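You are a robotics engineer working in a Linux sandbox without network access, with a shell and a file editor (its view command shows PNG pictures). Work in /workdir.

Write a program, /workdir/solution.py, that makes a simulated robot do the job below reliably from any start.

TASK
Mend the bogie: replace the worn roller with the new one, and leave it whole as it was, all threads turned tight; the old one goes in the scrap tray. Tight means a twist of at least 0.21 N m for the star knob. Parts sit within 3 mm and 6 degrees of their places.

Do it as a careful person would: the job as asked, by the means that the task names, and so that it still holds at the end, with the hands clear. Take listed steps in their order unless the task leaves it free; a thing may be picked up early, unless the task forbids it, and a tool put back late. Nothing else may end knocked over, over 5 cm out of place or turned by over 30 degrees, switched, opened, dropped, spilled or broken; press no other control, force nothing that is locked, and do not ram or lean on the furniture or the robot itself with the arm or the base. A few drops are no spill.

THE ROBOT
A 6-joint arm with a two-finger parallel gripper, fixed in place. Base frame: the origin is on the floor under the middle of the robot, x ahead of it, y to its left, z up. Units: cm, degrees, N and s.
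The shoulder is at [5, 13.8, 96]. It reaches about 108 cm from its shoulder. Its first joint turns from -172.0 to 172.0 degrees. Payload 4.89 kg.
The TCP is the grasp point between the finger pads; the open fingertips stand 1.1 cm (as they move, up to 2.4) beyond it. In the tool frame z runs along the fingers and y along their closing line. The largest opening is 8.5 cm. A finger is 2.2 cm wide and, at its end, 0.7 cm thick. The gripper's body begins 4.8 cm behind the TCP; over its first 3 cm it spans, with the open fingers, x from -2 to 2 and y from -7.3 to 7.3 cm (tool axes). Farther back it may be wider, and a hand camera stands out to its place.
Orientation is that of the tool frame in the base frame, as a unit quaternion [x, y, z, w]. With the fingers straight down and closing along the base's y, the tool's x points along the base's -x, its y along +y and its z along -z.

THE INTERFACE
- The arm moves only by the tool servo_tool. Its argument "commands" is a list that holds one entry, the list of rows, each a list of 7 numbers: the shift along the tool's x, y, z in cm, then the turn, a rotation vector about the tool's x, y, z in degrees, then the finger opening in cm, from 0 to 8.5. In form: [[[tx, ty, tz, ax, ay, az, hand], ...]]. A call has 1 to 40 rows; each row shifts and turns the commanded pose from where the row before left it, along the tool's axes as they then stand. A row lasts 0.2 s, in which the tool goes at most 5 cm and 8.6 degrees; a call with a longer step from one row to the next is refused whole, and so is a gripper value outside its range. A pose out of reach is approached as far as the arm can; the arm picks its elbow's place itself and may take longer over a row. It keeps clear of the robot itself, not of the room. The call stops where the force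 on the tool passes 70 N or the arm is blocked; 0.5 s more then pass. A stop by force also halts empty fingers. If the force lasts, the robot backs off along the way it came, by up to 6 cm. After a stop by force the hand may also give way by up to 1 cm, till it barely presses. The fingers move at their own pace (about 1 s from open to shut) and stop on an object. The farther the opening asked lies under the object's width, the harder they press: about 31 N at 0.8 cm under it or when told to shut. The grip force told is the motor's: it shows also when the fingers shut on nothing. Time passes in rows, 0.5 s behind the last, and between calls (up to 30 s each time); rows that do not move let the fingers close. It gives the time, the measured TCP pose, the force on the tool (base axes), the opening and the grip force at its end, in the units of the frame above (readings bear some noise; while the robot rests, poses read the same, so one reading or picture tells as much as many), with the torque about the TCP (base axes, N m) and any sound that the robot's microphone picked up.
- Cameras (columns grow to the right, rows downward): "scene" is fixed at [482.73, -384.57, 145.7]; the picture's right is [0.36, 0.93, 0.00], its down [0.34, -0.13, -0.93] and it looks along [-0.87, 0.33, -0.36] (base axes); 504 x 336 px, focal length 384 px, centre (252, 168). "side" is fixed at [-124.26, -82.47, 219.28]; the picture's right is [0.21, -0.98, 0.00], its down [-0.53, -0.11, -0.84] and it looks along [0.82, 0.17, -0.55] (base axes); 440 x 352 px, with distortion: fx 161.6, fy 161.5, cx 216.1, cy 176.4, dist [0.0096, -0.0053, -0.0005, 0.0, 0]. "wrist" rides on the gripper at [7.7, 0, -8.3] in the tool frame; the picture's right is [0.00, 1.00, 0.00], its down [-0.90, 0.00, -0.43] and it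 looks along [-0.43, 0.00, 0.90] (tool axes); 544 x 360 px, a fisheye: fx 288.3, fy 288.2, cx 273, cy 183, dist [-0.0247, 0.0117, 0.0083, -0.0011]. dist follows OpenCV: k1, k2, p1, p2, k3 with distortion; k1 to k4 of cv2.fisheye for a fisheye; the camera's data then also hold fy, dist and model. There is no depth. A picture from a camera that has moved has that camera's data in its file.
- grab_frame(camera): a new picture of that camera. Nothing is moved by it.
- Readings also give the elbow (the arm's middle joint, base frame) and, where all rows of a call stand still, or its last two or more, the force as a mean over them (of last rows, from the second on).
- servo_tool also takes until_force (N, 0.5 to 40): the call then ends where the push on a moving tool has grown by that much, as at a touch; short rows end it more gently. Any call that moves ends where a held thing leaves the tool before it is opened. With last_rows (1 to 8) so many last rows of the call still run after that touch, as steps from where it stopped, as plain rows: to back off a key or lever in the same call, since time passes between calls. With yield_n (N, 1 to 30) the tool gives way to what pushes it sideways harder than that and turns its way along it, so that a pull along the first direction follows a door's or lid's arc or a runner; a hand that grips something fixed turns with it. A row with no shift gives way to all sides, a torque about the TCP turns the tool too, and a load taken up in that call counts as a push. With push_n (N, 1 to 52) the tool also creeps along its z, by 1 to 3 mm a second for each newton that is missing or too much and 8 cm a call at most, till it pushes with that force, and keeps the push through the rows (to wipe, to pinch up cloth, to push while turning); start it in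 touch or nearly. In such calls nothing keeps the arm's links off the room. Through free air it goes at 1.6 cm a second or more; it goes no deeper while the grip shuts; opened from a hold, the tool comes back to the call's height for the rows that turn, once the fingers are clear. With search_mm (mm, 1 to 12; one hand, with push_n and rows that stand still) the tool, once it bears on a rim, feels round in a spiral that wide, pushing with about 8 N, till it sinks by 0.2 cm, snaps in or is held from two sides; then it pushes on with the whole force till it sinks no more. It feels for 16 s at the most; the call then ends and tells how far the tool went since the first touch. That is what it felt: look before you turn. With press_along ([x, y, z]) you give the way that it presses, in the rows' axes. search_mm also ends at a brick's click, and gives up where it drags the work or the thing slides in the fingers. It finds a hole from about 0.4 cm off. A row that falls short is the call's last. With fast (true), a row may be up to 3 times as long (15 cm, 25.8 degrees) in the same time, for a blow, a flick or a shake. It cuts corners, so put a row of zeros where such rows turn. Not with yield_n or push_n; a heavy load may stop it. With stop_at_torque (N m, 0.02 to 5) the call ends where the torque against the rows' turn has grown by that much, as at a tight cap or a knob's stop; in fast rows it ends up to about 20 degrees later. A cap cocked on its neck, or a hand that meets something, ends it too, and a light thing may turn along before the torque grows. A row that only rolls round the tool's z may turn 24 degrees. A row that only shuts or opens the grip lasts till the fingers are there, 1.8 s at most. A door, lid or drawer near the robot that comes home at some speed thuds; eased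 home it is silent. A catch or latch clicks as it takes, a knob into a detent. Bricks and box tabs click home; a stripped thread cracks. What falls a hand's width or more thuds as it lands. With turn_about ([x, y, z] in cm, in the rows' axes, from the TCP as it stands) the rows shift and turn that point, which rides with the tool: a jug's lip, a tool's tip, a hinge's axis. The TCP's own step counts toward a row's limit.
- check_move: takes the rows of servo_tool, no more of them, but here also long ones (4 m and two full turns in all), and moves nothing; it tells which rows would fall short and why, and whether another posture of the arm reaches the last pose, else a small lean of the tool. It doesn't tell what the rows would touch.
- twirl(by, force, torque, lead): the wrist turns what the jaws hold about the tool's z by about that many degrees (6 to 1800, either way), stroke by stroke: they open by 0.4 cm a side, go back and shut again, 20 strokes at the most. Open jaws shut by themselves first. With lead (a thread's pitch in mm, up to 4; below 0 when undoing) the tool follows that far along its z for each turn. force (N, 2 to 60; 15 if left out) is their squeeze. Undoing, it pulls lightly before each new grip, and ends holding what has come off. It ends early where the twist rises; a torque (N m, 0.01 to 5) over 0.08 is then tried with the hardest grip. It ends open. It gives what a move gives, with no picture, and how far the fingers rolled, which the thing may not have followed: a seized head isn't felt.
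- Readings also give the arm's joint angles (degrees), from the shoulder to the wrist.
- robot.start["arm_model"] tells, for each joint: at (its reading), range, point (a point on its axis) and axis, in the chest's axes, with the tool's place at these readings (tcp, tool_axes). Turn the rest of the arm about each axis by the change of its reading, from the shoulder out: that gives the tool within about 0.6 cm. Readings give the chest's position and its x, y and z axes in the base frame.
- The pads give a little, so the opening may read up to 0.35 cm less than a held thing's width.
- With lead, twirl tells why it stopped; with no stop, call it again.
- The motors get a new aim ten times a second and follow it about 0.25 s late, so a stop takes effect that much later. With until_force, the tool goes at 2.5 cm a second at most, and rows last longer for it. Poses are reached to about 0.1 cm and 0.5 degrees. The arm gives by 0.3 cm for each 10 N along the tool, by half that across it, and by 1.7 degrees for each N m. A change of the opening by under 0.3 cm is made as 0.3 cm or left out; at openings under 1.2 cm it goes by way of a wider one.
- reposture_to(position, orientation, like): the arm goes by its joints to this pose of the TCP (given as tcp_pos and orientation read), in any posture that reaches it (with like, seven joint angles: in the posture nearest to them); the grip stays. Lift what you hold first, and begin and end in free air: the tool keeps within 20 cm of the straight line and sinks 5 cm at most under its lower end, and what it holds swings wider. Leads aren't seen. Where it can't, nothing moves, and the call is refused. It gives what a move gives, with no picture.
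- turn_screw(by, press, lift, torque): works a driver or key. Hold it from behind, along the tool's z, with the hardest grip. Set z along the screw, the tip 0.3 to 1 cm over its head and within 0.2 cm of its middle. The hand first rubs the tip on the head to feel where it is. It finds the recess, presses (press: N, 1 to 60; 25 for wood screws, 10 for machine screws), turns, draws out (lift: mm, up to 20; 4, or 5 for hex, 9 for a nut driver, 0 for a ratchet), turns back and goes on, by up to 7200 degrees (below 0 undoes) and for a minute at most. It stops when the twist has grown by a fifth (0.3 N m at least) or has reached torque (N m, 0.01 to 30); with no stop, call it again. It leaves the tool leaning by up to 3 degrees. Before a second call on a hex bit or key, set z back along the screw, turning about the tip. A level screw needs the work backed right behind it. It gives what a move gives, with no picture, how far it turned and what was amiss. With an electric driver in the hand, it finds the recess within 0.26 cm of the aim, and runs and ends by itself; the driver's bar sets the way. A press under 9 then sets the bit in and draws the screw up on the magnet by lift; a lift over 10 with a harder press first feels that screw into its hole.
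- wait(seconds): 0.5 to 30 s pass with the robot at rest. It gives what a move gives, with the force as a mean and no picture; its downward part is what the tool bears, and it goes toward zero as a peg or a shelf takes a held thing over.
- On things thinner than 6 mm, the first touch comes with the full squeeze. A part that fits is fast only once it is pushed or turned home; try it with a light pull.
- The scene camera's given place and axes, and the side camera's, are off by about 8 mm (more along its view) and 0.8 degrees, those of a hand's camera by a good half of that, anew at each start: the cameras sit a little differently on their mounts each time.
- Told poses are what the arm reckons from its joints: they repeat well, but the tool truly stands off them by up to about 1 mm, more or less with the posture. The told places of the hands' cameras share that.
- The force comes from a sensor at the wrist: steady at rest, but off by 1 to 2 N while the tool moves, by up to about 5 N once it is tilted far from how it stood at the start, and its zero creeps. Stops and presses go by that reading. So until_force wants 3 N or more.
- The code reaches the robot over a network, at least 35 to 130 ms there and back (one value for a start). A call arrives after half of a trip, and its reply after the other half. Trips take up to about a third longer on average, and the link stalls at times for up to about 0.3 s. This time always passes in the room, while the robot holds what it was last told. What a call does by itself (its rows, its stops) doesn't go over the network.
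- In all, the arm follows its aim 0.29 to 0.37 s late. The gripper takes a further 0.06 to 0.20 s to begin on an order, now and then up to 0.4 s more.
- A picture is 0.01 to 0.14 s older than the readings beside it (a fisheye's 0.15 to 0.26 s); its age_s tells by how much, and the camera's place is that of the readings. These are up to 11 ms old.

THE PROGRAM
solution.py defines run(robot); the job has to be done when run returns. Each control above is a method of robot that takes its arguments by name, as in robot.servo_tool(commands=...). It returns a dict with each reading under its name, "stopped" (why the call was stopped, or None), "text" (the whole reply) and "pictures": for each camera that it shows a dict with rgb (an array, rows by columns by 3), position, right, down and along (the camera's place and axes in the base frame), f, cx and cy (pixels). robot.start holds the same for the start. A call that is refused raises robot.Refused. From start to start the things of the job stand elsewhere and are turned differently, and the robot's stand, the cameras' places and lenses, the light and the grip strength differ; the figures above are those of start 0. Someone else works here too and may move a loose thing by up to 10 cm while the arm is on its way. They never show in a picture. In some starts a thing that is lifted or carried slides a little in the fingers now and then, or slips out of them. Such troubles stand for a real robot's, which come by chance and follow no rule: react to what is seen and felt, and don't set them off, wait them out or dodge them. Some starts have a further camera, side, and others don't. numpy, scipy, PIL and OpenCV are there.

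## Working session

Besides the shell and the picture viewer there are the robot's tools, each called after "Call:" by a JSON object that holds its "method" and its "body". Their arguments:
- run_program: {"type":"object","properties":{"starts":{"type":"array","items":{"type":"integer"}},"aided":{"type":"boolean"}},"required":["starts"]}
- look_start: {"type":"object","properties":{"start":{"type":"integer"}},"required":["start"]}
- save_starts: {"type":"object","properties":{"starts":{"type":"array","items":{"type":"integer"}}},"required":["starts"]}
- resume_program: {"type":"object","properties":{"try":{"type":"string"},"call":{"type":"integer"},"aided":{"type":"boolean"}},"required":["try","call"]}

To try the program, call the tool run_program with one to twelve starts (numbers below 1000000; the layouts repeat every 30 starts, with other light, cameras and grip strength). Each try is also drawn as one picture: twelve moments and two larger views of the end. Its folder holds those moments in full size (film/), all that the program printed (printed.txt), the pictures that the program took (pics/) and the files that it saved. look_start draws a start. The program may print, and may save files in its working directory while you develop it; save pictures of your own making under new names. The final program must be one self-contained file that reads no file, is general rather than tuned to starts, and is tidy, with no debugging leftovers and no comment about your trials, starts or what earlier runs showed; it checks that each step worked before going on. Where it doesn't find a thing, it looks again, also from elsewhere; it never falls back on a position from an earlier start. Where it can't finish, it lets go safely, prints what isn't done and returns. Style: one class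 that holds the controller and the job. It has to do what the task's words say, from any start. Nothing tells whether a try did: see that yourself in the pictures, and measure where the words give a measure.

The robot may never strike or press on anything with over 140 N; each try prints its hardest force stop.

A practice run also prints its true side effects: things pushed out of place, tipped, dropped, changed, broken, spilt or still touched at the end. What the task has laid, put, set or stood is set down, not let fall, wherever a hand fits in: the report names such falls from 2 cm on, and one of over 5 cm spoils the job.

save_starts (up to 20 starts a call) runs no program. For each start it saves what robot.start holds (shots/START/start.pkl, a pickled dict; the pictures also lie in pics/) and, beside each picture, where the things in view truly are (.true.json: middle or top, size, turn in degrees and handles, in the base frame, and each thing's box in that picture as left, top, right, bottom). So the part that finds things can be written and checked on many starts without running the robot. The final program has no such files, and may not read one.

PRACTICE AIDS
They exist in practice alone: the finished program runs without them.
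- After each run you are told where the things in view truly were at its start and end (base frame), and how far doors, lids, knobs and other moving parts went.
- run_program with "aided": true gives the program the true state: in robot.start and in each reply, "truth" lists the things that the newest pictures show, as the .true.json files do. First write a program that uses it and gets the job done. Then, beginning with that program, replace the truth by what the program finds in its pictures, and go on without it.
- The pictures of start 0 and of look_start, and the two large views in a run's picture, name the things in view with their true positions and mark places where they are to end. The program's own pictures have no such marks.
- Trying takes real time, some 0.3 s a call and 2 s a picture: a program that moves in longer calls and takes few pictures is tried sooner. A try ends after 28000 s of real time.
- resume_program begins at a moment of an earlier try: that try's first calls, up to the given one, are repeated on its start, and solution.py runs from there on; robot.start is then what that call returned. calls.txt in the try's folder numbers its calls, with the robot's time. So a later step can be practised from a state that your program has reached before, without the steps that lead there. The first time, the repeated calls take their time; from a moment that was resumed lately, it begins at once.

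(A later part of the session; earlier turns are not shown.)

Call:
{"method": "run_program", "body": {"starts": [142,143,144,145,146,147,148,149,150,151,152,153]}}

```text
start 142: the program ran to its end; ended at 558 s after 229 calls; force stops 0; side effects: none; picture: runs/042_start142/film.png
truly, at the start (base frame, cm): bogie base middle [43.3, 73.8, 78.1], turned -39.0 degrees; roller middle [39.7, 76.7, 77.8], turned -39.0 degrees; roller middle [46.9, 48.0, 75.5], turned -82.0 degrees; bridge plate middle [43.3, 73.8, 80.9], turned -39.0 degrees; star knob middle [46.9, 70.8, 82.1], turned -39.0 degrees; worn roller middle [46.9, 70.8, 77.8], turned -39.0 degrees; scrap top [70.0, 67.2, 74.4], turned 3.0 degrees
truly, at the end (base frame, cm): bogie base middle [43.4, 73.9, 78.1], turned -40.0 degrees; roller middle [39.8, 76.8, 77.8], turned -40.0 degrees; roller middle [46.9, 71.0, 77.8], turned 15.0 degrees; bridge plate middle [43.3, 74.0, 80.9], turned -40.0 degrees; star knob middle [39.8, 76.8, 82.1], turned -76.0 degrees; star knob middle [46.9, 71.0, 82.1], turned 135.0 degrees; worn roller middle [68.8, 65.9, 75.9], turned -90.0 degrees; scrap top [70.0, 67.2, 74.4], turned 3.0 degrees; leaflet middle [45.1, 98.9, 87.3], turned 0.0 degrees; scrap tray middle [70.0, 67.2, 75.6], turned 3.0 degrees
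second knob: turned with 0.31 N m
first knob: turned with 0.36 N m
The bogie is mended.

start 143: the program ran to its end; ended at 547 s after 224 calls; force stops 0; side effects: none; picture: runs/042_start143/film.png
truly, at the start (base frame, cm): bogie base middle [26.0, 42.1, 78.1], turned 27.0 degrees; roller middle [21.9, 40.0, 77.8], turned 27.0 degrees; roller middle [7.2, 71.1, 75.5], turned -128.0 degrees; bridge plate middle [26.0, 42.1, 80.9], turned 27.0 degrees; star knob middle [21.9, 40.0, 82.1], turned 27.0 degrees; star knob middle [30.1, 44.2, 82.1], turned 27.0 degrees; worn roller middle [30.1, 44.2, 77.8], turned 27.0 degrees; scrap top [53.1, 54.9, 74.4], turned -65.0 degrees; scrap tray middle [53.1, 54.9, 75.6], turned -65.0 degrees
truly, at the end (base frame, cm): bogie base middle [26.0, 41.9, 78.1], turned 27.0 degrees; roller middle [22.0, 39.8, 77.8], turned 27.0 degrees; roller middle [30.2, 44.0, 77.8], turned 34.0 degrees; bridge plate middle [26.0, 42.0, 80.9], turned 28.0 degrees; star knob middle [22.0, 39.8, 82.1], turned -16.0 degrees; star knob middle [30.1, 44.1, 82.1], turned -65.0 degrees; worn roller middle [52.8, 54.7, 75.9], turned -161.0 degrees; scrap top [53.1, 54.9, 74.4], turned -65.0 degrees; scrap tray middle [53.1, 54.9, 75.6], turned -65.0 degrees
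second knob: turned with 0.42 N m
first knob: turned with 0.32 N m
The bogie is mended.

start 144: the program ran to its end; ended at 635 s after 249 calls; force stops 0; side effects: none; picture: runs/042_start144/film.png
truly, at the start (base frame, cm): bogie base middle [25.0, 64.7, 78.1], turned -8.0 degrees; roller middle [20.5, 65.4, 77.8], turned -8.0 degrees; roller middle [12.3, 50.8, 75.5], turned -175.0 degrees; bridge plate middle [25.0, 64.7, 80.9], turned -8.0 degrees; star knob middle [20.5, 65.4, 82.1], turned -8.0 degrees; star knob middle [29.6, 64.1, 82.1], turned -8.0 degrees; worn roller middle [29.6, 64.1, 77.8], turned -8.0 degrees; scrap top [60.0, 62.2, 74.4], turned 3.0 degrees
truly, at the end (base frame, cm): bogie base middle [25.1, 64.7, 78.1], turned -8.0 degrees; roller middle [20.5, 65.4, 77.8], turned -8.0 degrees; roller middle [29.6, 64.1, 77.8], turned -48.0 degrees; bridge plate middle [25.0, 64.7, 80.9], turned -8.0 degrees; star knob middle [20.5, 65.4, 82.1], turned -74.0 degrees; star knob middle [29.6, 64.1, 82.1], turned -45.0 degrees; worn roller middle [60.0, 61.9, 75.9], turned -90.0 degrees; scrap top [60.0, 62.2, 74.4], turned 3.0 degrees; leaflet middle [24.4, 90.9, 87.3], turned -3.0 degrees
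plate: it slipped out of the fingers
plate: the fingers met something on the way down
second knob: turned with 0.41 N m
first knob: turned with 0.34 N m
The bogie is mended.

start 145: the program ran to its end; ended at 560 s after 225 calls; force stops 0; side effects: none; picture: runs/042_start145/film.png
truly, at the start (base frame, cm): bogie base middle [49.9, 62.1, 78.1], turned -33.0 degrees; roller middle [46.1, 64.7, 77.8], turned -33.0 degrees; roller middle [31.8, 62.3, 75.5], turned -73.0 degrees; bridge plate middle [49.9, 62.1, 80.9], turned -33.0 degrees; star knob middle [46.1, 64.7, 82.1], turned -33.0 degrees; worn roller middle [53.8, 59.6, 77.8], turned -33.0 degrees
truly, at the end (base frame, cm): bogie base middle [50.0, 61.9, 78.1], turned -33.0 degrees; roller middle [46.1, 64.5, 77.8], turned -33.0 degrees; roller middle [53.8, 59.4, 77.8], turned 37.0 degrees; bridge plate middle [50.0, 61.9, 80.9], turned -33.0 degrees; star knob middle [46.1, 64.5, 82.1], turned -85.0 degrees; star knob middle [53.8, 59.4, 82.1], turned -45.0 degrees; worn roller middle [73.6, 56.0, 75.9], turned -90.0 degrees; leaflet middle [50.4, 88.7, 87.3], turned -9.0 degrees; scrap tray middle [75.0, 57.2, 75.6], turned 3.0 degrees
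second knob: turned with 0.43 N m
first knob: turned with 0.36 N m
The bogie is mended.

start 146: the program ran to its end; ended at 547 s after 225 calls; force stops 0; side effects: none; picture: runs/042_start146/film.png
truly, at the start (base frame, cm): bogie base middle [19.4, 53.0, 78.1], turned -21.0 degrees; roller middle [15.1, 54.6, 77.8], turned -21.0 degrees; roller middle [16.3, 74.8, 75.5], turned -142.0 degrees; bridge plate middle [19.4, 53.0, 80.9], turned -21.0 degrees; star knob middle [15.1, 54.6, 82.1], turned -21.0 degrees; star knob middle [23.7, 51.3, 82.1], turned -21.0 degrees; worn roller middle [23.7, 51.3, 77.8], turned -21.0 degrees
truly, at the end (base frame, cm): bogie base middle [19.4, 52.9, 78.1], turned -21.0 degrees; roller middle [15.1, 54.6, 77.8], turned -21.0 degrees; roller middle [23.6, 51.2, 77.8], turned -49.0 degrees; bridge plate middle [19.4, 52.9, 80.9], turned -22.0 degrees; star knob middle [15.1, 54.6, 82.1], turned -81.0 degrees; star knob middle [23.7, 51.2, 82.1], turned -54.0 degrees; worn roller middle [33.3, 76.1, 75.9], turned -90.0 degrees; scrap tray middle [33.3, 76.8, 75.6], turned 177.0 degrees
second knob: turned with 0.37 N m
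first knob: turned with 0.35 N m
The bogie is mended.

start 147: the program ran to its end; ended at 589 s after 241 calls; force stops 0; side effects: none; picture: runs/042_start147/film.png
truly, at the start (base frame, cm): bogie base middle [42.6, 36.3, 78.1], turned 46.0 degrees; roller middle [39.4, 33.0, 77.8], turned 46.0 degrees; roller middle [21.4, 44.4, 75.5], turned -101.0 degrees; bridge plate middle [42.6, 36.3, 80.9], turned 46.0 degrees; star knob middle [39.4, 33.0, 82.1], turned 46.0 degrees; star knob middle [45.8, 39.6, 82.1], turned 46.0 degrees; worn roller middle [45.8, 39.6, 77.8], turned 46.0 degrees; scrap top [70.0, 57.2, 74.4], turned 3.0 degrees
truly, at the end (base frame, cm): bogie base middle [42.7, 36.4, 78.1], turned 46.0 degrees; roller middle [39.5, 33.0, 77.8], turned 46.0 degrees; roller middle [45.8, 39.7, 77.8], turned 154.0 degrees; bridge plate middle [42.6, 36.4, 80.9], turned 46.0 degrees; star knob middle [39.5, 33.1, 82.1], turned 8.0 degrees; star knob middle [45.8, 39.7, 82.1], turned -80.0 degrees; worn roller middle [69.6, 57.0, 75.9], turned -90.0 degrees; scrap top [70.0, 57.2, 74.4], turned 3.0 degrees
new roller: the fingers did not close on it
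second knob: turned with 0.34 N m
first knob: turned with 0.33 N m
The bogie is mended.

start 148: the program ran to its end; ended at 554 s after 226 calls; force stops 0; side effects: none; picture: runs/042_start148/film.png
truly, at the start (base frame, cm): bogie base middle [38.3, 58.4, 78.1], turned 34.0 degrees; roller middle [34.4, 55.8, 77.8], turned 34.0 degrees; roller middle [9.0, 70.1, 75.5], turned 157.0 degrees; bridge plate middle [38.3, 58.4, 80.9], turned 34.0 degrees; star knob middle [34.4, 55.8, 82.1], turned 34.0 degrees; star knob middle [42.1, 60.9, 82.1], turned 34.0 degrees; worn roller middle [42.1, 60.9, 77.8], turned 34.0 degrees; scrap top [65.0, 57.2, 74.4], turned 3.0 degrees; oil can middle [-15.0, 89.7, 83.3], turned 15.0 degrees
truly, at the end (base frame, cm): bogie base middle [38.1, 58.4, 78.1], turned 34.0 degrees; roller middle [34.3, 55.8, 77.8], turned 34.0 degrees; roller middle [41.9, 60.9, 77.8], turned -30.0 degrees; bridge plate middle [38.1, 58.3, 80.9], turned 34.0 degrees; star knob middle [34.3, 55.8, 82.1], turned -36.0 degrees; star knob middle [42.0, 60.9, 82.1], turned -60.0 degrees; worn roller middle [64.7, 56.9, 75.9], turned -89.0 degrees; scrap top [65.0, 57.2, 74.4], turned 3.0 degrees; leaflet middle [40.7, 85.5, 87.3], turned 11.0 degrees; scrap tray middle [65.0, 57.2, 75.6], turned 3.0 degrees
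second knob: turned with 0.34 N m
first knob: turned with 0.33 N m
The bogie is mended.

start 149: the program ran to its end; ended at 547 s after 225 calls; force stops 0; side effects: none; picture: runs/042_start149/film.png
truly, at the start (base frame, cm): bogie base middle [23.6, 64.5, 78.1], turned -54.0 degrees; roller middle [20.9, 68.2, 77.8], turned -54.0 degrees; roller middle [46.8, 59.8, 75.5], turned 43.0 degrees; bridge plate middle [23.6, 64.5, 80.9], turned -54.0 degrees; star knob middle [20.9, 68.2, 82.1], turned -54.0 degrees; star knob middle [26.4, 60.8, 82.1], turned -54.0 degrees; worn roller middle [26.4, 60.8, 77.8], turned -54.0 degrees
truly, at the end (base frame, cm): bogie base middle [23.7, 64.4, 78.1], turned -54.0 degrees; roller middle [21.0, 68.2, 77.8], turned -54.0 degrees; roller middle [26.4, 60.7, 77.8], turned 126.0 degrees; bridge plate middle [23.7, 64.5, 80.9], turned -54.0 degrees; star knob middle [21.0, 68.1, 82.1], turned -90.0 degrees; star knob middle [26.4, 60.7, 82.1], turned 140.0 degrees; leaflet middle [33.6, 89.5, 87.3], turned 6.0 degrees
second knob: turned with 0.36 N m
first knob: turned with 0.41 N m
The bogie is mended.

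start 150: the program ran to its end; ended at 584 s after 231 calls; force stops 0; side effects: none; picture: runs/042_start150/film.png
truly, at the start (base frame, cm): bogie base middle [36.3, 66.5, 78.1], turned 22.0 degrees; roller middle [32.0, 64.8, 77.8], turned 22.0 degrees; roller middle [14.7, 64.9, 75.5], turned 76.0 degrees; bridge plate middle [36.3, 66.5, 80.9], turned 22.0 degrees; star knob middle [32.0, 64.8, 82.1], turned 22.0 degrees; star knob middle [40.6, 68.2, 82.1], turned 22.0 degrees; worn roller middle [40.6, 68.2, 77.8], turned 22.0 degrees; scrap top [65.0, 72.2, 74.4], turned 3.0 degrees
truly, at the end (base frame, cm): bogie base middle [36.3, 66.5, 78.1], turned 22.0 degrees; roller middle [32.0, 64.8, 77.8], turned 22.0 degrees; roller middle [40.6, 68.3, 77.8], turned -130.0 degrees; bridge plate middle [36.3, 66.6, 80.9], turned 22.0 degrees; star knob middle [32.0, 64.8, 82.1], turned -18.0 degrees; star knob middle [40.6, 68.2, 82.1], turned -49.0 degrees; worn roller middle [63.7, 70.7, 75.9], turned -85.0 degrees; scrap top [65.0, 72.2, 74.4], turned 3.0 degrees; leaflet middle [37.4, 99.3, 87.3], turned -16.0 degrees; scrap tray middle [65.0, 72.2, 75.6], turned 3.0 degrees
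first knob: it slipped out of the fingers
second knob: turned with 0.37 N m
first knob: turned with 0.31 N m
The bogie is mended.

start 151: the program ran to its end; ended at 610 s after 242 calls; force stops 0; side effects: none; picture: runs/042_start151/film.png
truly, at the start (base frame, cm): bogie base middle [26.2, 65.7, 78.1], turned 1.0 degrees; roller middle [21.6, 65.6, 77.8], turned 1.0 degrees; roller middle [18.0, 55.2, 75.5], turned 91.0 degrees; bridge plate middle [26.2, 65.7, 80.9], turned 1.0 degrees; star knob middle [21.6, 65.6, 82.1], turned 1.0 degrees; star knob middle [30.8, 65.8, 82.1], turned 1.0 degrees; worn roller middle [30.8, 65.8, 77.8], turned 1.0 degrees
truly, at the end (base frame, cm): bogie base middle [26.4, 65.6, 78.1], turned 1.0 degrees; roller middle [21.8, 65.5, 77.8], turned 1.0 degrees; roller middle [31.0, 65.7, 77.8], turned -132.0 degrees; bridge plate middle [26.3, 65.6, 80.9], turned 1.0 degrees; star knob middle [21.8, 65.5, 82.1], turned -66.0 degrees; star knob middle [31.0, 65.7, 82.1], turned -54.0 degrees; worn roller middle [64.9, 62.0, 75.9], turned -90.0 degrees; scrap top [65.0, 62.2, 74.4], turned 3.0 degrees; leaflet middle [33.9, 87.2, 87.3], turned 0.0 degrees
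plate: the fingers did not close on it
second knob: turned with 0.42 N m
first knob: turned with 0.32 N m
The bogie is mended.

start 152: the program ran to its end; ended at 541 s after 226 calls; force stops 0; side effects: none; picture: runs/042_start152/film.png
truly, at the start (base frame, cm): bogie base middle [46.6, 68.2, 78.1], turned 32.0 degrees; roller middle [42.7, 65.8, 77.8], turned 32.0 degrees; roller middle [22.7, 70.4, 75.5], turned 70.0 degrees; bridge plate middle [46.6, 68.2, 80.9], turned 32.0 degrees; star knob middle [42.7, 65.8, 82.1], turned 32.0 degrees; star knob middle [50.5, 70.7, 82.1], turned 32.0 degrees; worn roller middle [50.5, 70.7, 77.8], turned 32.0 degrees
truly, at the end (base frame, cm): bogie base middle [46.7, 68.1, 78.1], turned 32.0 degrees; roller middle [42.8, 65.6, 77.8], turned 32.0 degrees; roller middle [50.6, 70.5, 77.8], turned -123.0 degrees; bridge plate middle [46.6, 68.1, 80.9], turned 32.0 degrees; star knob middle [42.8, 65.6, 82.1], turned -29.0 degrees; star knob middle [50.5, 70.5, 82.1], turned -53.0 degrees; worn roller middle [69.0, 70.7, 75.9], turned -94.0 degrees; scrap top [70.0, 72.2, 74.4], turned 3.0 degrees; leaflet middle [34.3, 96.0, 87.3], turned -8.0 degrees; scrap tray middle [70.0, 72.2, 75.6], turned 3.0 degrees
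second knob: turned with 0.31 N m
first knob: turned with 0.37 N m
The bogie is mended.

start 153: the program ran to its end; ended at 552 s after 229 calls; force stops 0; side effects: none; picture: runs/042_start153/film.png
truly, at the start (base frame, cm): bogie base middle [41.6, 64.3, 78.1], turned 14.0 degrees; roller middle [37.2, 63.2, 77.8], turned 14.0 degrees; roller middle [20.4, 50.9, 75.5], turned 9.0 degrees; bridge plate middle [41.6, 64.3, 80.9], turned 14.0 degrees; star knob middle [37.2, 63.2, 82.1], turned 14.0 degrees; star knob middle [46.1, 65.4, 82.1], turned 14.0 degrees; worn roller middle [46.1, 65.4, 77.8], turned 14.0 degrees; scrap top [65.0, 57.2, 74.4], turned 3.0 degrees
truly, at the end (base frame, cm): bogie base middle [41.7, 64.3, 78.1], turned 14.0 degrees; roller middle [37.2, 63.2, 77.8], turned 14.0 degrees; roller middle [46.1, 65.4, 77.8], turned 160.0 degrees; bridge plate middle [41.6, 64.3, 80.9], turned 14.0 degrees; star knob middle [37.2, 63.2, 82.1], turned -29.0 degrees; star knob middle [46.1, 65.4, 82.1], turned -48.0 degrees; worn roller middle [64.9, 57.1, 75.9], turned -90.0 degrees; scrap top [65.0, 57.2, 74.4], turned 3.0 degrees; leaflet middle [28.1, 86.5, 87.3], turned -13.0 degrees; scrap tray middle [65.0, 57.2, 75.6], turned 3.0 degrees
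second knob: turned with 0.31 N m
first knob: turned with 0.35 N m
The bogie is mended.
```

```bash
cd /workdir && python3 dev/endcheck.py 042 && cat dev/endcheck.py
```

```text
"""Montage per try: tray after the release, spacer at its seat, end view. Two tries a row."""
import sys, glob, json, numpy as np
from PIL import Image, ImageDraw
runs = sorted(glob.glob(f'runs/{sys.argv[1]}_*'))
W, H = 240, 170
m = Image.new('RGB', (W * 6, H * ((len(runs) + 1) // 2)))
for n, run in enumerate(runs):
    pics = [(j.replace('.json', '.png'), np.array(json.load(open(j))['position'])) for j in sorted(glob.glob(f'{run}/pics/*_wrist.json'))]
    z = np.array([p[1][2] for p in pics])
    tray = [i for i in range(len(z)) if 106 < z[i] < 112.5 and i > 12]
    def red(i):
        a = np.asarray(Image.open(pics[i][0]).convert('RGB'), float)[60:220, 180:360]
        return np.mean((a[..., 0] > 2 * a[..., 1]) & (a[..., 0] > 70))
    tray = max(tray, key=red) if tray else 0
    sp = [i for i in range(tray, len(z)) if 89.9 < z[i] < 90.75]
    idx = [tray, sp[-1] if sp else 0]
    tiles = [Image.open(pics[i][0]).convert('RGB') for i in idx]
    tiles = [tiles[0].crop((120, 30, 420, 242)), tiles[1].crop((122, 130, 422, 342)), Image.open(f'{run}/film.png').convert('RGB').crop((700, 620, 1220, 988))]
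    for k, t in enumerate(tiles): m.paste(t.resize((W, H)), (W * (3 * (n % 2) + k), H * (n // 2)))
    ImageDraw.Draw(m).text((3 * W * (n % 2) + 4, H * (n // 2) + 4), run[5:] + ' ' + ' '.join(pics[i][0].split('/')[-1][:3] for i in idx), fill='white')
m.save('pics/end.png')
```

View /workdir/pics/end.png

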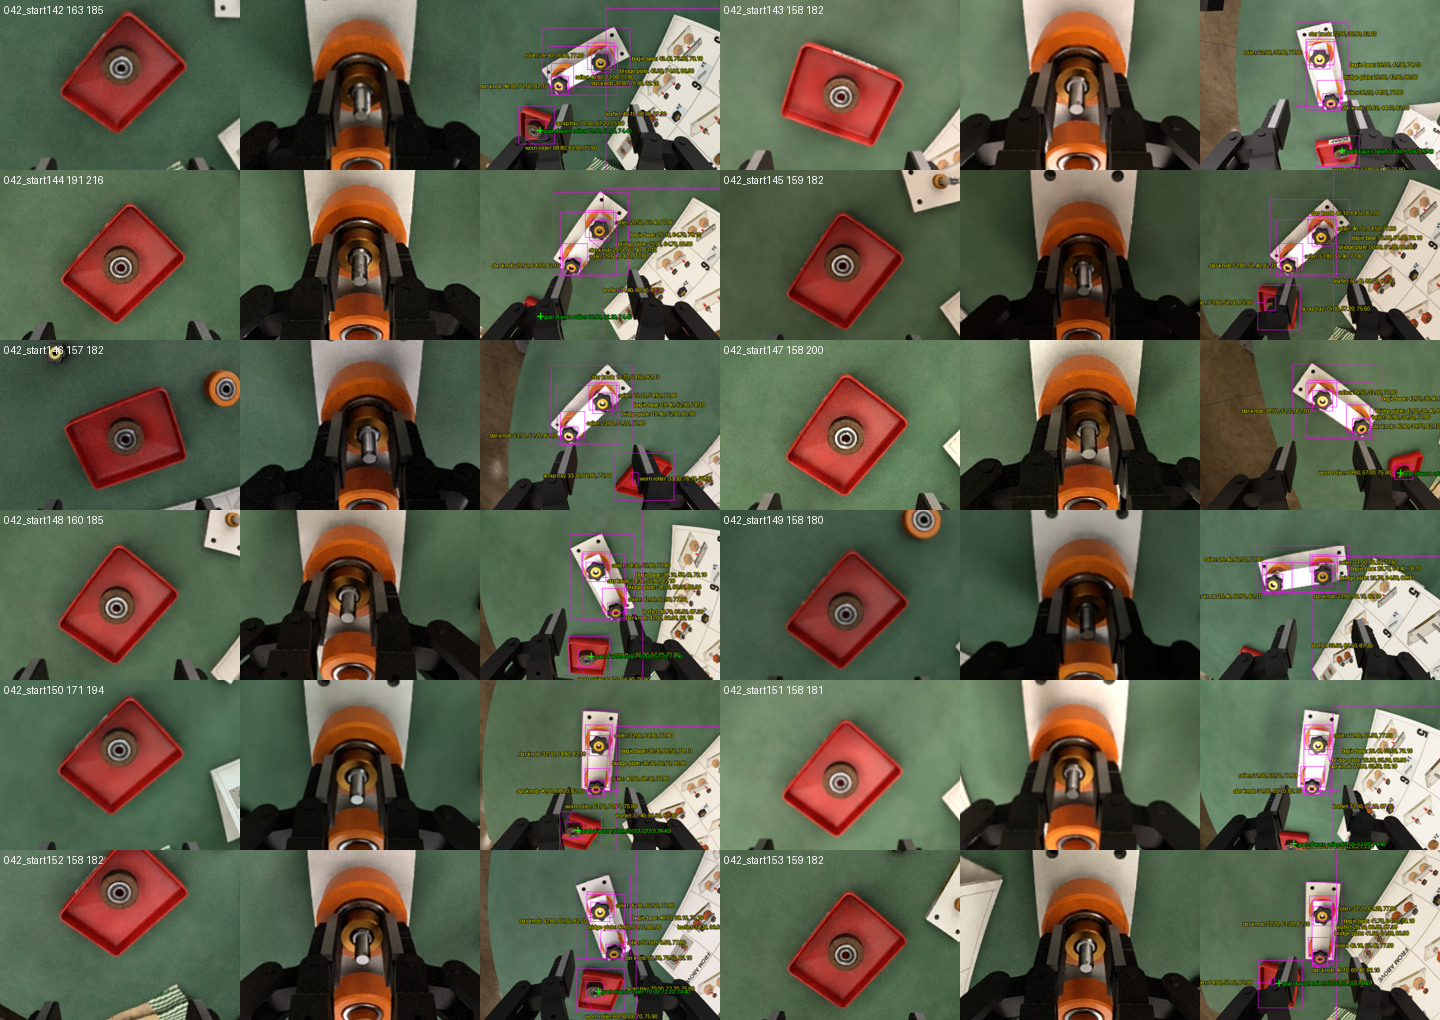

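Call:
{"method": "run_program", "body": {"starts": [154,155,156,157,158,159,160,161,162,163,164,165]}}

```text
start 154: the program ran to its end; ended at 554 s after 222 calls; force stops 0; side effects: none; picture: runs/043_start154/film.png
truly, at the start (base frame, cm): bogie base middle [33.6, 44.1, 78.1], turned -29.0 degrees; roller middle [29.6, 46.3, 77.8], turned -29.0 degrees; roller middle [19.5, 60.5, 75.5], turned -134.0 degrees; bridge plate middle [33.6, 44.1, 80.9], turned -29.0 degrees; star knob middle [29.6, 46.3, 82.1], turned -29.0 degrees; star knob middle [37.6, 41.8, 82.1], turned -29.0 degrees; worn roller middle [37.6, 41.8, 77.8], turned -29.0 degrees; scrap top [60.0, 57.2, 74.4], turned 3.0 degrees; scrap tray middle [60.0, 57.2, 75.6], turned 3.0 degrees; leaflet middle [26.5, 86.4, 87.3], turned 8.0 degrees
truly, at the end (base frame, cm): bogie base middle [33.7, 43.9, 78.1], turned -30.0 degrees; roller middle [29.7, 46.2, 77.8], turned -29.0 degrees; roller middle [37.7, 41.7, 77.8], turned -28.0 degrees; bridge plate middle [33.8, 43.9, 80.9], turned -30.0 degrees; star knob middle [29.7, 46.2, 82.1], turned -110.0 degrees; star knob middle [37.7, 41.7, 82.1], turned -37.0 degrees; worn roller middle [60.1, 57.2, 75.9], turned -90.0 degrees; scrap tray middle [60.0, 57.2, 75.6], turned 3.0 degrees; leaflet middle [26.5, 86.4, 87.3], turned 8.0 degrees
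second knob: turned with 0.39 N m
first knob: turned with 0.34 N m
The bogie is mended.

start 155: the program ran to its end; ended at 322 s after 158 calls; force stops 0; side effects: none; picture: runs/043_start155/film.png
truly, at the start (base frame, cm): bogie base middle [18.7, 50.2, 78.1], turned -7.0 degrees; roller middle [14.1, 50.8, 77.8], turned -7.0 degrees; roller middle [0.8, 53.7, 75.5], turned 170.0 degrees; bridge plate middle [18.7, 50.2, 80.9], turned -7.0 degrees; star knob middle [14.1, 50.8, 82.1], turned -7.0 degrees; star knob middle [23.2, 49.7, 82.1], turned -7.0 degrees; worn roller middle [23.2, 49.7, 77.8], turned -7.0 degrees; scrap top [55.0, 57.2, 74.4], turned 3.0 degrees
truly, at the end (base frame, cm): bogie base middle [18.7, 50.2, 78.1], turned -7.0 degrees; bronze spacer middle [14.1, 50.8, 79.8], turned -7.0 degrees; roller middle [14.1, 50.8, 77.8], turned -7.0 degrees; bronze spacer middle [23.2, 49.7, 75.7], turned -7.0 degrees; bronze spacer middle [32.7, 36.3, 74.5], turned -27.0 degrees; roller middle [0.8, 53.7, 75.5], turned 170.0 degrees; bridge plate middle [3.7, 66.3, 74.4], turned -7.0 degrees; star knob middle [18.6, 64.3, 74.8], turned 119.0 degrees; star knob middle [27.6, 63.3, 74.8], turned 122.0 degrees; worn roller middle [35.6, 60.3, 75.5], turned -1.0 degrees; scrap top [55.0, 57.2, 74.4], turned 3.0 degrees; leaflet middle [29.9, 84.3, 87.3], turned -15.0 degrees; scrap tray middle [55.0, 57.2, 75.6], turned 3.0 degrees
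worn roller: something is in the way
worn roller: something is in the way
worn roller: something is in the way
worn roller: something is in the way
worn roller: something is in the way
worn roller: something is in the way
worn roller: something is in the way
worn roller: something is in the way
Stopped: something is in the way
Not done: scrap the worn roller; put on the new roller; put on the spacer; put on the plate; screw on the second knob; screw on the first knob.

start 156: the program ran to its end; ended at 564 s after 228 calls; force stops 0; side effects: none; picture: runs/043_start156/film.png
truly, at the start (base frame, cm): bogie base middle [18.9, 67.5, 78.1], turned 27.0 degrees; roller middle [14.8, 65.5, 77.8], turned 27.0 degrees; roller middle [36.5, 65.7, 75.5], turned 140.0 degrees; bridge plate middle [18.9, 67.5, 80.9], turned 27.0 degrees; star knob middle [14.8, 65.5, 82.1], turned 27.0 degrees; star knob middle [23.0, 69.6, 82.1], turned 27.0 degrees; worn roller middle [23.0, 69.6, 77.8], turned 27.0 degrees; scrap top [60.0, 67.2, 74.4], turned 3.0 degrees
truly, at the end (base frame, cm): bogie base middle [18.9, 67.6, 78.1], turned 26.0 degrees; roller middle [14.8, 65.5, 77.8], turned 27.0 degrees; roller middle [23.0, 69.6, 77.8], turned -60.0 degrees; bridge plate middle [19.0, 67.6, 80.9], turned 27.0 degrees; star knob middle [14.8, 65.5, 82.1], turned -46.0 degrees; star knob middle [23.1, 69.6, 82.1], turned -17.0 degrees; leaflet middle [41.7, 89.8, 87.3], turned 3.0 degrees
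second knob: turned with 0.34 N m
first knob: turned with 0.45 N m
The bogie is mended.

start 157: the program ran to its end; ended at 543 s after 225 calls; force stops 0; side effects: none; picture: runs/043_start157/film.png
truly, at the start (base frame, cm): bogie base middle [40.8, 55.4, 78.1], turned -49.0 degrees; roller middle [37.7, 58.8, 77.8], turned -49.0 degrees; roller middle [19.7, 63.3, 75.5], turned 128.0 degrees; bridge plate middle [40.8, 55.4, 80.9], turned -49.0 degrees; star knob middle [37.7, 58.8, 82.1], turned -49.0 degrees; star knob middle [43.8, 51.9, 82.1], turned -49.0 degrees; worn roller middle [43.8, 51.9, 77.8], turned -49.0 degrees; scrap top [60.0, 62.2, 74.4], turned 3.0 degrees
truly, at the end (base frame, cm): bogie base middle [40.6, 55.6, 78.1], turned -49.0 degrees; roller middle [37.6, 59.0, 77.8], turned -49.0 degrees; roller middle [43.7, 52.1, 77.8], turned -147.0 degrees; bridge plate middle [40.7, 55.6, 80.9], turned -49.0 degrees; star knob middle [37.6, 59.0, 82.1], turned -101.0 degrees; star knob middle [43.7, 52.1, 82.1], turned 147.0 degrees; worn roller middle [60.0, 61.7, 75.9], turned -87.0 degrees; scrap top [60.0, 62.2, 74.4], turned 3.0 degrees; scrap tray middle [60.0, 62.2, 75.6], turned 3.0 degrees; leaflet middle [26.0, 91.3, 87.3], turned -9.0 degrees
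second knob: turned with 0.31 N m
first knob: turned with 0.34 N m
The bogie is mended.

start 158: the program ran to its end; ended at 592 s after 242 calls; force stops 0; side effects: none; picture: runs/043_start158/film.png
truly, at the start (base frame, cm): bogie base middle [3.7, 72.3, 78.1], turned -39.0 degrees; roller middle [0.2, 75.2, 77.8], turned -39.0 degrees; roller middle [46.5, 59.2, 75.5], turned 173.0 degrees; bridge plate middle [3.7, 72.3, 80.9], turned -39.0 degrees; star knob middle [0.2, 75.2, 82.1], turned -39.0 degrees; star knob middle [7.3, 69.3, 82.1], turned -39.0 degrees; worn roller middle [7.3, 69.3, 77.8], turned -39.0 degrees; scrap top [60.0, 72.2, 74.4], turned 3.0 degrees
truly, at the end (base frame, cm): bogie base middle [3.6, 72.3, 78.1], turned -39.0 degrees; roller middle [0.1, 75.2, 77.8], turned -39.0 degrees; roller middle [7.2, 69.4, 77.8], turned 158.0 degrees; bridge plate middle [3.7, 72.2, 80.9], turned -39.0 degrees; star knob middle [0.1, 75.2, 82.1], turned -82.0 degrees; star knob middle [7.2, 69.4, 82.1], turned 161.0 degrees; worn roller middle [58.7, 70.6, 75.9], turned -85.0 degrees; scrap top [60.0, 72.2, 74.4], turned 3.0 degrees; oil can middle [-20.0, 104.7, 83.3], turned 15.0 degrees; leaflet middle [28.2, 100.2, 87.3], turned -6.0 degrees
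new roller: the fingers did not close on it
second knob: turned with 0.31 N m
first knob: turned with 0.43 N m
The bogie is mended.

start 159: the program ran to its end; ended at 598 s after 234 calls; force stops 0; side effects: none; picture: runs/043_start159/film.png
truly, at the start (base frame, cm): bogie base middle [34.8, 62.0, 78.1], turned 5.0 degrees; roller middle [30.2, 61.7, 77.8], turned 5.0 degrees; roller middle [2.3, 68.6, 75.5], turned 35.0 degrees; bridge plate middle [34.8, 62.0, 80.9], turned 5.0 degrees; star knob middle [30.2, 61.7, 82.1], turned 5.0 degrees; star knob middle [39.4, 62.4, 82.1], turned 5.0 degrees; worn roller middle [39.4, 62.4, 77.8], turned 5.0 degrees; scrap top [60.0, 67.2, 74.4], turned 3.0 degrees
truly, at the end (base frame, cm): bogie base middle [34.8, 62.1, 78.1], turned 5.0 degrees; roller middle [30.3, 61.7, 77.8], turned 5.0 degrees; roller middle [39.4, 62.5, 77.8], turned 172.0 degrees; bridge plate middle [34.9, 62.0, 80.9], turned 4.0 degrees; star knob middle [30.3, 61.7, 82.1], turned -56.0 degrees; star knob middle [39.4, 62.4, 82.1], turned -30.0 degrees; worn roller middle [60.0, 67.1, 75.9], turned -90.0 degrees; scrap top [60.0, 67.2, 74.4], turned 3.0 degrees; leaflet middle [28.2, 96.7, 87.3], turned 10.0 degrees; scrap tray middle [60.0, 67.2, 75.6], turned 3.0 degrees
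plate: it slipped out of the fingers
second knob: turned with 0.34 N m
first knob: turned with 0.35 N m
The bogie is mended.

start 160: the program ran to its end; ended at 557 s after 230 calls; force stops 0; side effects: none; picture: runs/043_start160/film.png
truly, at the start (base frame, cm): bogie base middle [48.0, 60.3, 78.1], turned -58.0 degrees; roller middle [45.6, 64.2, 77.8], turned -58.0 degrees; roller middle [15.1, 65.7, 75.5], turned -178.0 degrees; bridge plate middle [48.0, 60.3, 80.9], turned -58.0 degrees; star knob middle [45.6, 64.2, 82.1], turned -58.0 degrees; star knob middle [50.4, 56.4, 82.1], turned -58.0 degrees; worn roller middle [50.4, 56.4, 77.8], turned -58.0 degrees; scrap top [70.0, 62.2, 74.4], turned 3.0 degrees
truly, at the end (base frame, cm): bogie base middle [48.0, 60.3, 78.1], turned -58.0 degrees; roller middle [45.5, 64.2, 77.8], turned -58.0 degrees; roller middle [50.3, 56.4, 77.8], turned -99.0 degrees; bridge plate middle [47.9, 60.4, 80.9], turned -58.0 degrees; star knob middle [45.5, 64.2, 82.1], turned -92.0 degrees; star knob middle [50.4, 56.4, 82.1], turned 125.0 degrees; worn roller middle [68.9, 60.7, 75.9], turned -90.0 degrees; scrap top [70.0, 62.2, 74.4], turned 3.0 degrees; leaflet middle [48.2, 92.6, 87.3], turned -12.0 degrees; scrap tray middle [70.0, 62.2, 75.6], turned 3.0 degrees
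second knob: turned with 0.35 N m
first knob: turned with 0.35 N m
The bogie is mended.

start 161: the program ran to its end; ended at 553 s after 232 calls; force stops 0; side effects: none; picture: runs/043_start161/film.png
truly, at the start (base frame, cm): bogie base middle [48.6, 57.3, 78.1], turned -77.0 degrees; roller middle [47.6, 61.8, 77.8], turned -77.0 degrees; roller middle [29.4, 64.1, 75.5], turned 74.0 degrees; bridge plate middle [48.6, 57.3, 80.9], turned -77.0 degrees; star knob middle [47.6, 61.8, 82.1], turned -77.0 degrees; star knob middle [49.6, 52.8, 82.1], turned -77.0 degrees; worn roller middle [49.6, 52.8, 77.8], turned -77.0 degrees; scrap top [70.0, 57.2, 74.4], turned 3.0 degrees
truly, at the end (base frame, cm): bogie base middle [48.6, 57.3, 78.1], turned -77.0 degrees; roller middle [47.6, 61.8, 77.8], turned -77.0 degrees; roller middle [49.7, 52.8, 77.8], turned 138.0 degrees; bridge plate middle [48.6, 57.3, 80.9], turned -77.0 degrees; star knob middle [47.6, 61.8, 82.1], turned -107.0 degrees; star knob middle [49.7, 52.8, 82.1], turned 124.0 degrees; worn roller middle [69.6, 57.0, 75.9], turned -90.0 degrees; scrap top [70.0, 57.2, 74.4], turned 3.0 degrees; leaflet middle [42.8, 85.9, 87.3], turned -10.0 degrees; scrap tray middle [70.0, 57.2, 75.6], turned 3.0 degrees
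second knob: turned with 0.39 N m
first knob: turned with 0.32 N m
The bogie is mended.

start 162: the program ran to its end; ended at 544 s after 223 calls; force stops 0; side effects: none; picture: runs/043_start162/film.png
truly, at the start (base frame, cm): bogie base middle [30.6, 53.9, 78.1], turned -29.0 degrees; roller middle [26.6, 56.2, 77.8], turned -29.0 degrees; roller middle [9.2, 51.3, 75.5], turned -77.0 degrees; bridge plate middle [30.6, 53.9, 80.9], turned -29.0 degrees; star knob middle [26.6, 56.2, 82.1], turned -29.0 degrees; star knob middle [34.7, 51.7, 82.1], turned -29.0 degrees; worn roller middle [34.7, 51.7, 77.8], turned -29.0 degrees; scrap top [65.0, 57.2, 74.4], turned 3.0 degrees; scrap tray middle [65.0, 57.2, 75.6], turned 3.0 degrees
truly, at the end (base frame, cm): bogie base middle [30.6, 53.7, 78.1], turned -29.0 degrees; roller middle [26.6, 56.0, 77.8], turned -29.0 degrees; roller middle [34.6, 51.6, 77.8], turned 32.0 degrees; bridge plate middle [30.7, 53.7, 80.9], turned -29.0 degrees; star knob middle [26.6, 56.0, 82.1], turned -75.0 degrees; star knob middle [34.7, 51.5, 82.1], turned -45.0 degrees; worn roller middle [64.9, 57.0, 75.9], turned -90.0 degrees; scrap top [65.0, 57.2, 74.4], turned 3.0 degrees; leaflet middle [29.1, 85.1, 87.3], turned -3.0 degrees
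second knob: turned with 0.41 N m
first knob: turned with 0.42 N m
The bogie is mended.

start 163: the program ran to its end; ended at 568 s after 227 calls; force stops 0; side effects: none; picture: runs/043_start163/film.png
truly, at the start (base frame, cm): bogie base middle [27.5, 73.1, 78.1], turned -11.0 degrees; roller middle [23.0, 74.0, 77.8], turned -11.0 degrees; roller middle [1.2, 58.4, 75.5], turned -6.0 degrees; bridge plate middle [27.5, 73.1, 80.9], turned -11.0 degrees; star knob middle [23.0, 74.0, 82.1], turned -11.0 degrees; star knob middle [32.0, 72.3, 82.1], turned -11.0 degrees; worn roller middle [32.0, 72.3, 77.8], turned -11.0 degrees
truly, at the end (base frame, cm): bogie base middle [27.5, 72.9, 78.1], turned -11.0 degrees; roller middle [23.0, 73.7, 77.8], turned -11.0 degrees; roller middle [32.0, 72.1, 77.8], turned 111.0 degrees; bridge plate middle [27.6, 72.9, 80.9], turned -10.0 degrees; star knob middle [23.0, 73.7, 82.1], turned -60.0 degrees; star knob middle [32.0, 72.1, 82.1], turned -25.0 degrees; worn roller middle [55.1, 66.9, 75.9], turned -90.0 degrees; scrap top [55.0, 67.2, 74.4], turned 3.0 degrees; leaflet middle [20.3, 95.7, 87.3], turned 12.0 degrees; scrap tray middle [55.0, 67.2, 75.6], turned 3.0 degrees
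second knob: turned with 0.33 N m
first knob: turned with 0.36 N m
The bogie is mended.

start 164: the program ran to its end; ended at 591 s after 241 calls; force stops 0; side effects: none; picture: runs/043_start164/film.png
truly, at the start (base frame, cm): bogie base middle [37.3, 48.4, 78.1], turned 16.0 degrees; roller middle [32.9, 47.2, 77.8], turned 16.0 degrees; roller middle [43.8, 72.5, 75.5], turned -47.0 degrees; bridge plate middle [37.3, 48.4, 80.9], turned 16.0 degrees; star knob middle [32.9, 47.2, 82.1], turned 16.0 degrees; star knob middle [41.8, 49.6, 82.1], turned 16.0 degrees; worn roller middle [41.8, 49.6, 77.8], turned 16.0 degrees; scrap top [70.0, 57.2, 74.4], turned 3.0 degrees; scrap tray middle [70.0, 57.2, 75.6], turned 3.0 degrees
truly, at the end (base frame, cm): bogie base middle [37.3, 48.4, 78.1], turned 15.0 degrees; roller middle [32.9, 47.2, 77.8], turned 15.0 degrees; roller middle [41.8, 49.7, 77.8], turned 109.0 degrees; bridge plate middle [37.4, 48.4, 80.9], turned 15.0 degrees; star knob middle [32.9, 47.2, 82.1], turned -47.0 degrees; star knob middle [41.8, 49.6, 82.1], turned -43.0 degrees; worn roller middle [70.1, 57.1, 75.9], turned -90.0 degrees; scrap top [70.0, 57.2, 74.4], turned 3.0 degrees
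plate: it slipped out of the fingers
second knob: turned with 0.38 N m
first knob: turned with 0.34 N m
The bogie is mended.

start 165: the program ran to its end; ended at 652 s after 262 calls; force stops 0; side effects: none; picture: runs/043_start165/film.png
truly, at the start (base frame, cm): bogie base middle [37.8, 70.2, 78.1], turned 60.0 degrees; roller middle [35.5, 66.2, 77.8], turned 60.0 degrees; roller middle [15.6, 52.9, 75.5], turned 41.0 degrees; bridge plate middle [37.8, 70.2, 80.9], turned 60.0 degrees; star knob middle [35.5, 66.2, 82.1], turned 60.0 degrees; star knob middle [40.1, 74.2, 82.1], turned 60.0 degrees; worn roller middle [40.1, 74.2, 77.8], turned 60.0 degrees; scrap top [70.0, 72.2, 74.4], turned 3.0 degrees
truly, at the end (base frame, cm): bogie base middle [37.8, 70.2, 78.1], turned 60.0 degrees; roller middle [35.5, 66.2, 77.8], turned 60.0 degrees; roller middle [40.1, 74.2, 77.8], turned -87.0 degrees; bridge plate middle [37.8, 70.2, 80.9], turned 60.0 degrees; star knob middle [35.5, 66.2, 82.1], turned 12.0 degrees; star knob middle [40.0, 74.2, 82.1], turned -58.0 degrees; worn roller middle [69.0, 71.0, 75.9], turned -99.0 degrees; scrap top [70.0, 72.2, 74.4], turned 3.0 degrees; leaflet middle [41.0, 95.5, 87.3], turned -8.0 degrees; scrap tray middle [70.0, 72.2, 75.6], turned 3.0 degrees
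first knob: it slipped out of the fingers
new roller: it slipped out of the fingers
spacer: the fingers did not close on it
second knob: turned with 0.31 N m
first knob: turned with 0.31 N m
The bogie is mended.
```

View /workdir/runs/043_start155/film.png

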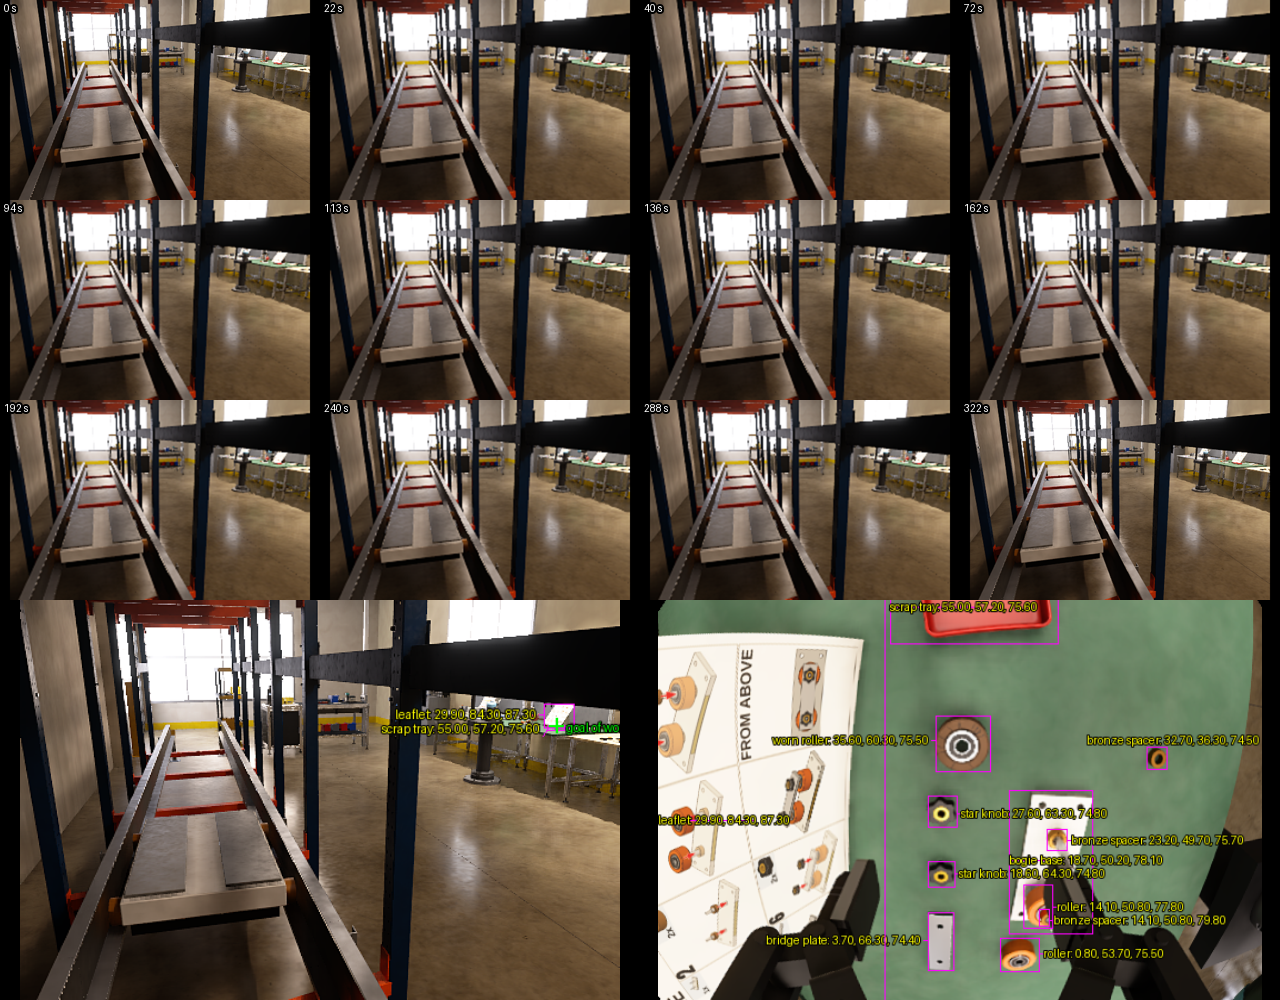

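```bash
cd /workdir && cat lg.sh; sed -n 85,160p runs/043_start155/calls.txt | cut -c1-220; ls runs/043_start155/pics | grep png | tail -40
```

```text
#!/bin/bash
# lg.sh dir from to [width]
awk -v a=$2 -v b=$3 '/^[0-9]+ /{n=$1} n>=a&&n<=b' runs/$1/log.txt | sed "s/stopped in row \([0-9]*\): the force on the tool changed.*/TOUCH r\1/; s/stopped in row \([0-9]*\): the torque grew.*/TORQ r\1/; s/; the commanded.*//; s/'until_force'/uf/; s/, /,/g" | cut -c1-${4:-200}
85 205.1 s servo_tool
86 205.2 s grab_frame
87 208.0 s servo_tool
88 209.3 s servo_tool
89 209.4 s grab_frame
90 211.5 s servo_tool
91 214.7 s servo_tool
92 216.4 s servo_tool
93 219.0 s servo_tool
94 220.3 s servo_tool
95 222.0 s servo_tool
96 223.5 s servo_tool
97 223.6 s grab_frame
98 227.5 s servo_tool
99 227.6 s grab_frame
100 230.1 s servo_tool
101 230.2 s grab_frame
102 233.3 s servo_tool
103 234.8 s servo_tool
104 234.9 s grab_frame
105 237.4 s servo_tool
106 240.3 s servo_tool
107 242.0 s servo_tool
108 244.7 s servo_tool
109 245.9 s servo_tool
110 247.7 s servo_tool
111 249.2 s servo_tool
112 249.3 s grab_frame
113 252.2 s servo_tool
114 252.3 s grab_frame
115 256.8 s servo_tool
116 258.3 s servo_tool
117 258.4 s grab_frame
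118 262.1 s servo_tool
119 264.8 s servo_tool
120 264.9 s grab_frame
121 267.9 s servo_tool
122 269.7 s servo_tool
123 272.3 s servo_tool
124 272.4 s grab_frame
125 274.3 s servo_tool
126 276.2 s servo_tool
127 278.2 s servo_tool
128 278.3 s grab_frame
129 280.2 s servo_tool
130 282.1 s servo_tool
131 284.0 s servo_tool
132 284.1 s grab_frame
133 286.0 s servo_tool
134 287.9 s servo_tool
135 289.9 s servo_tool
136 289.9 s grab_frame
137 291.9 s servo_tool
138 293.7 s servo_tool
139 295.7 s servo_tool
140 295.8 s grab_frame
141 297.7 s servo_tool
142 299.6 s servo_tool
143 301.5 s servo_tool
144 301.6 s grab_frame
145 303.6 s servo_tool
146 305.4 s servo_tool
147 307.4 s servo_tool
148 307.5 s grab_frame
149 309.4 s servo_tool
150 311.2 s servo_tool
151 313.2 s servo_tool
152 313.3 s grab_frame
153 315.2 s servo_tool
154 317.1 s servo_tool
155 318.2 s servo_tool
156 319.5 s servo_tool
157 320.8 s servo_tool
158 321.9 s servo_tool
000_scene.png
000_side.png
000_wrist.png
003_wrist.png
006_wrist.png
008_wrist.png
011_wrist.png
020_wrist.png
022_wrist.png
024_wrist.png
027_wrist.png
030_wrist.png
032_wrist.png
060_wrist.png
068_wrist.png
071_wrist.png
073_wrist.png
099_wrist.png
107_wrist.png
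110_wrist.png
112_wrist.png
115_wrist.png
124_wrist.png
127_wrist.png
129_wrist.png
132_wrist.png
141_wrist.png
143_wrist.png
147_wrist.png
150_wrist.png
155_wrist.png
159_wrist.png
163_wrist.png
168_wrist.png
172_wrist.png
176_wrist.png
181_wrist.png
185_wrist.png
```

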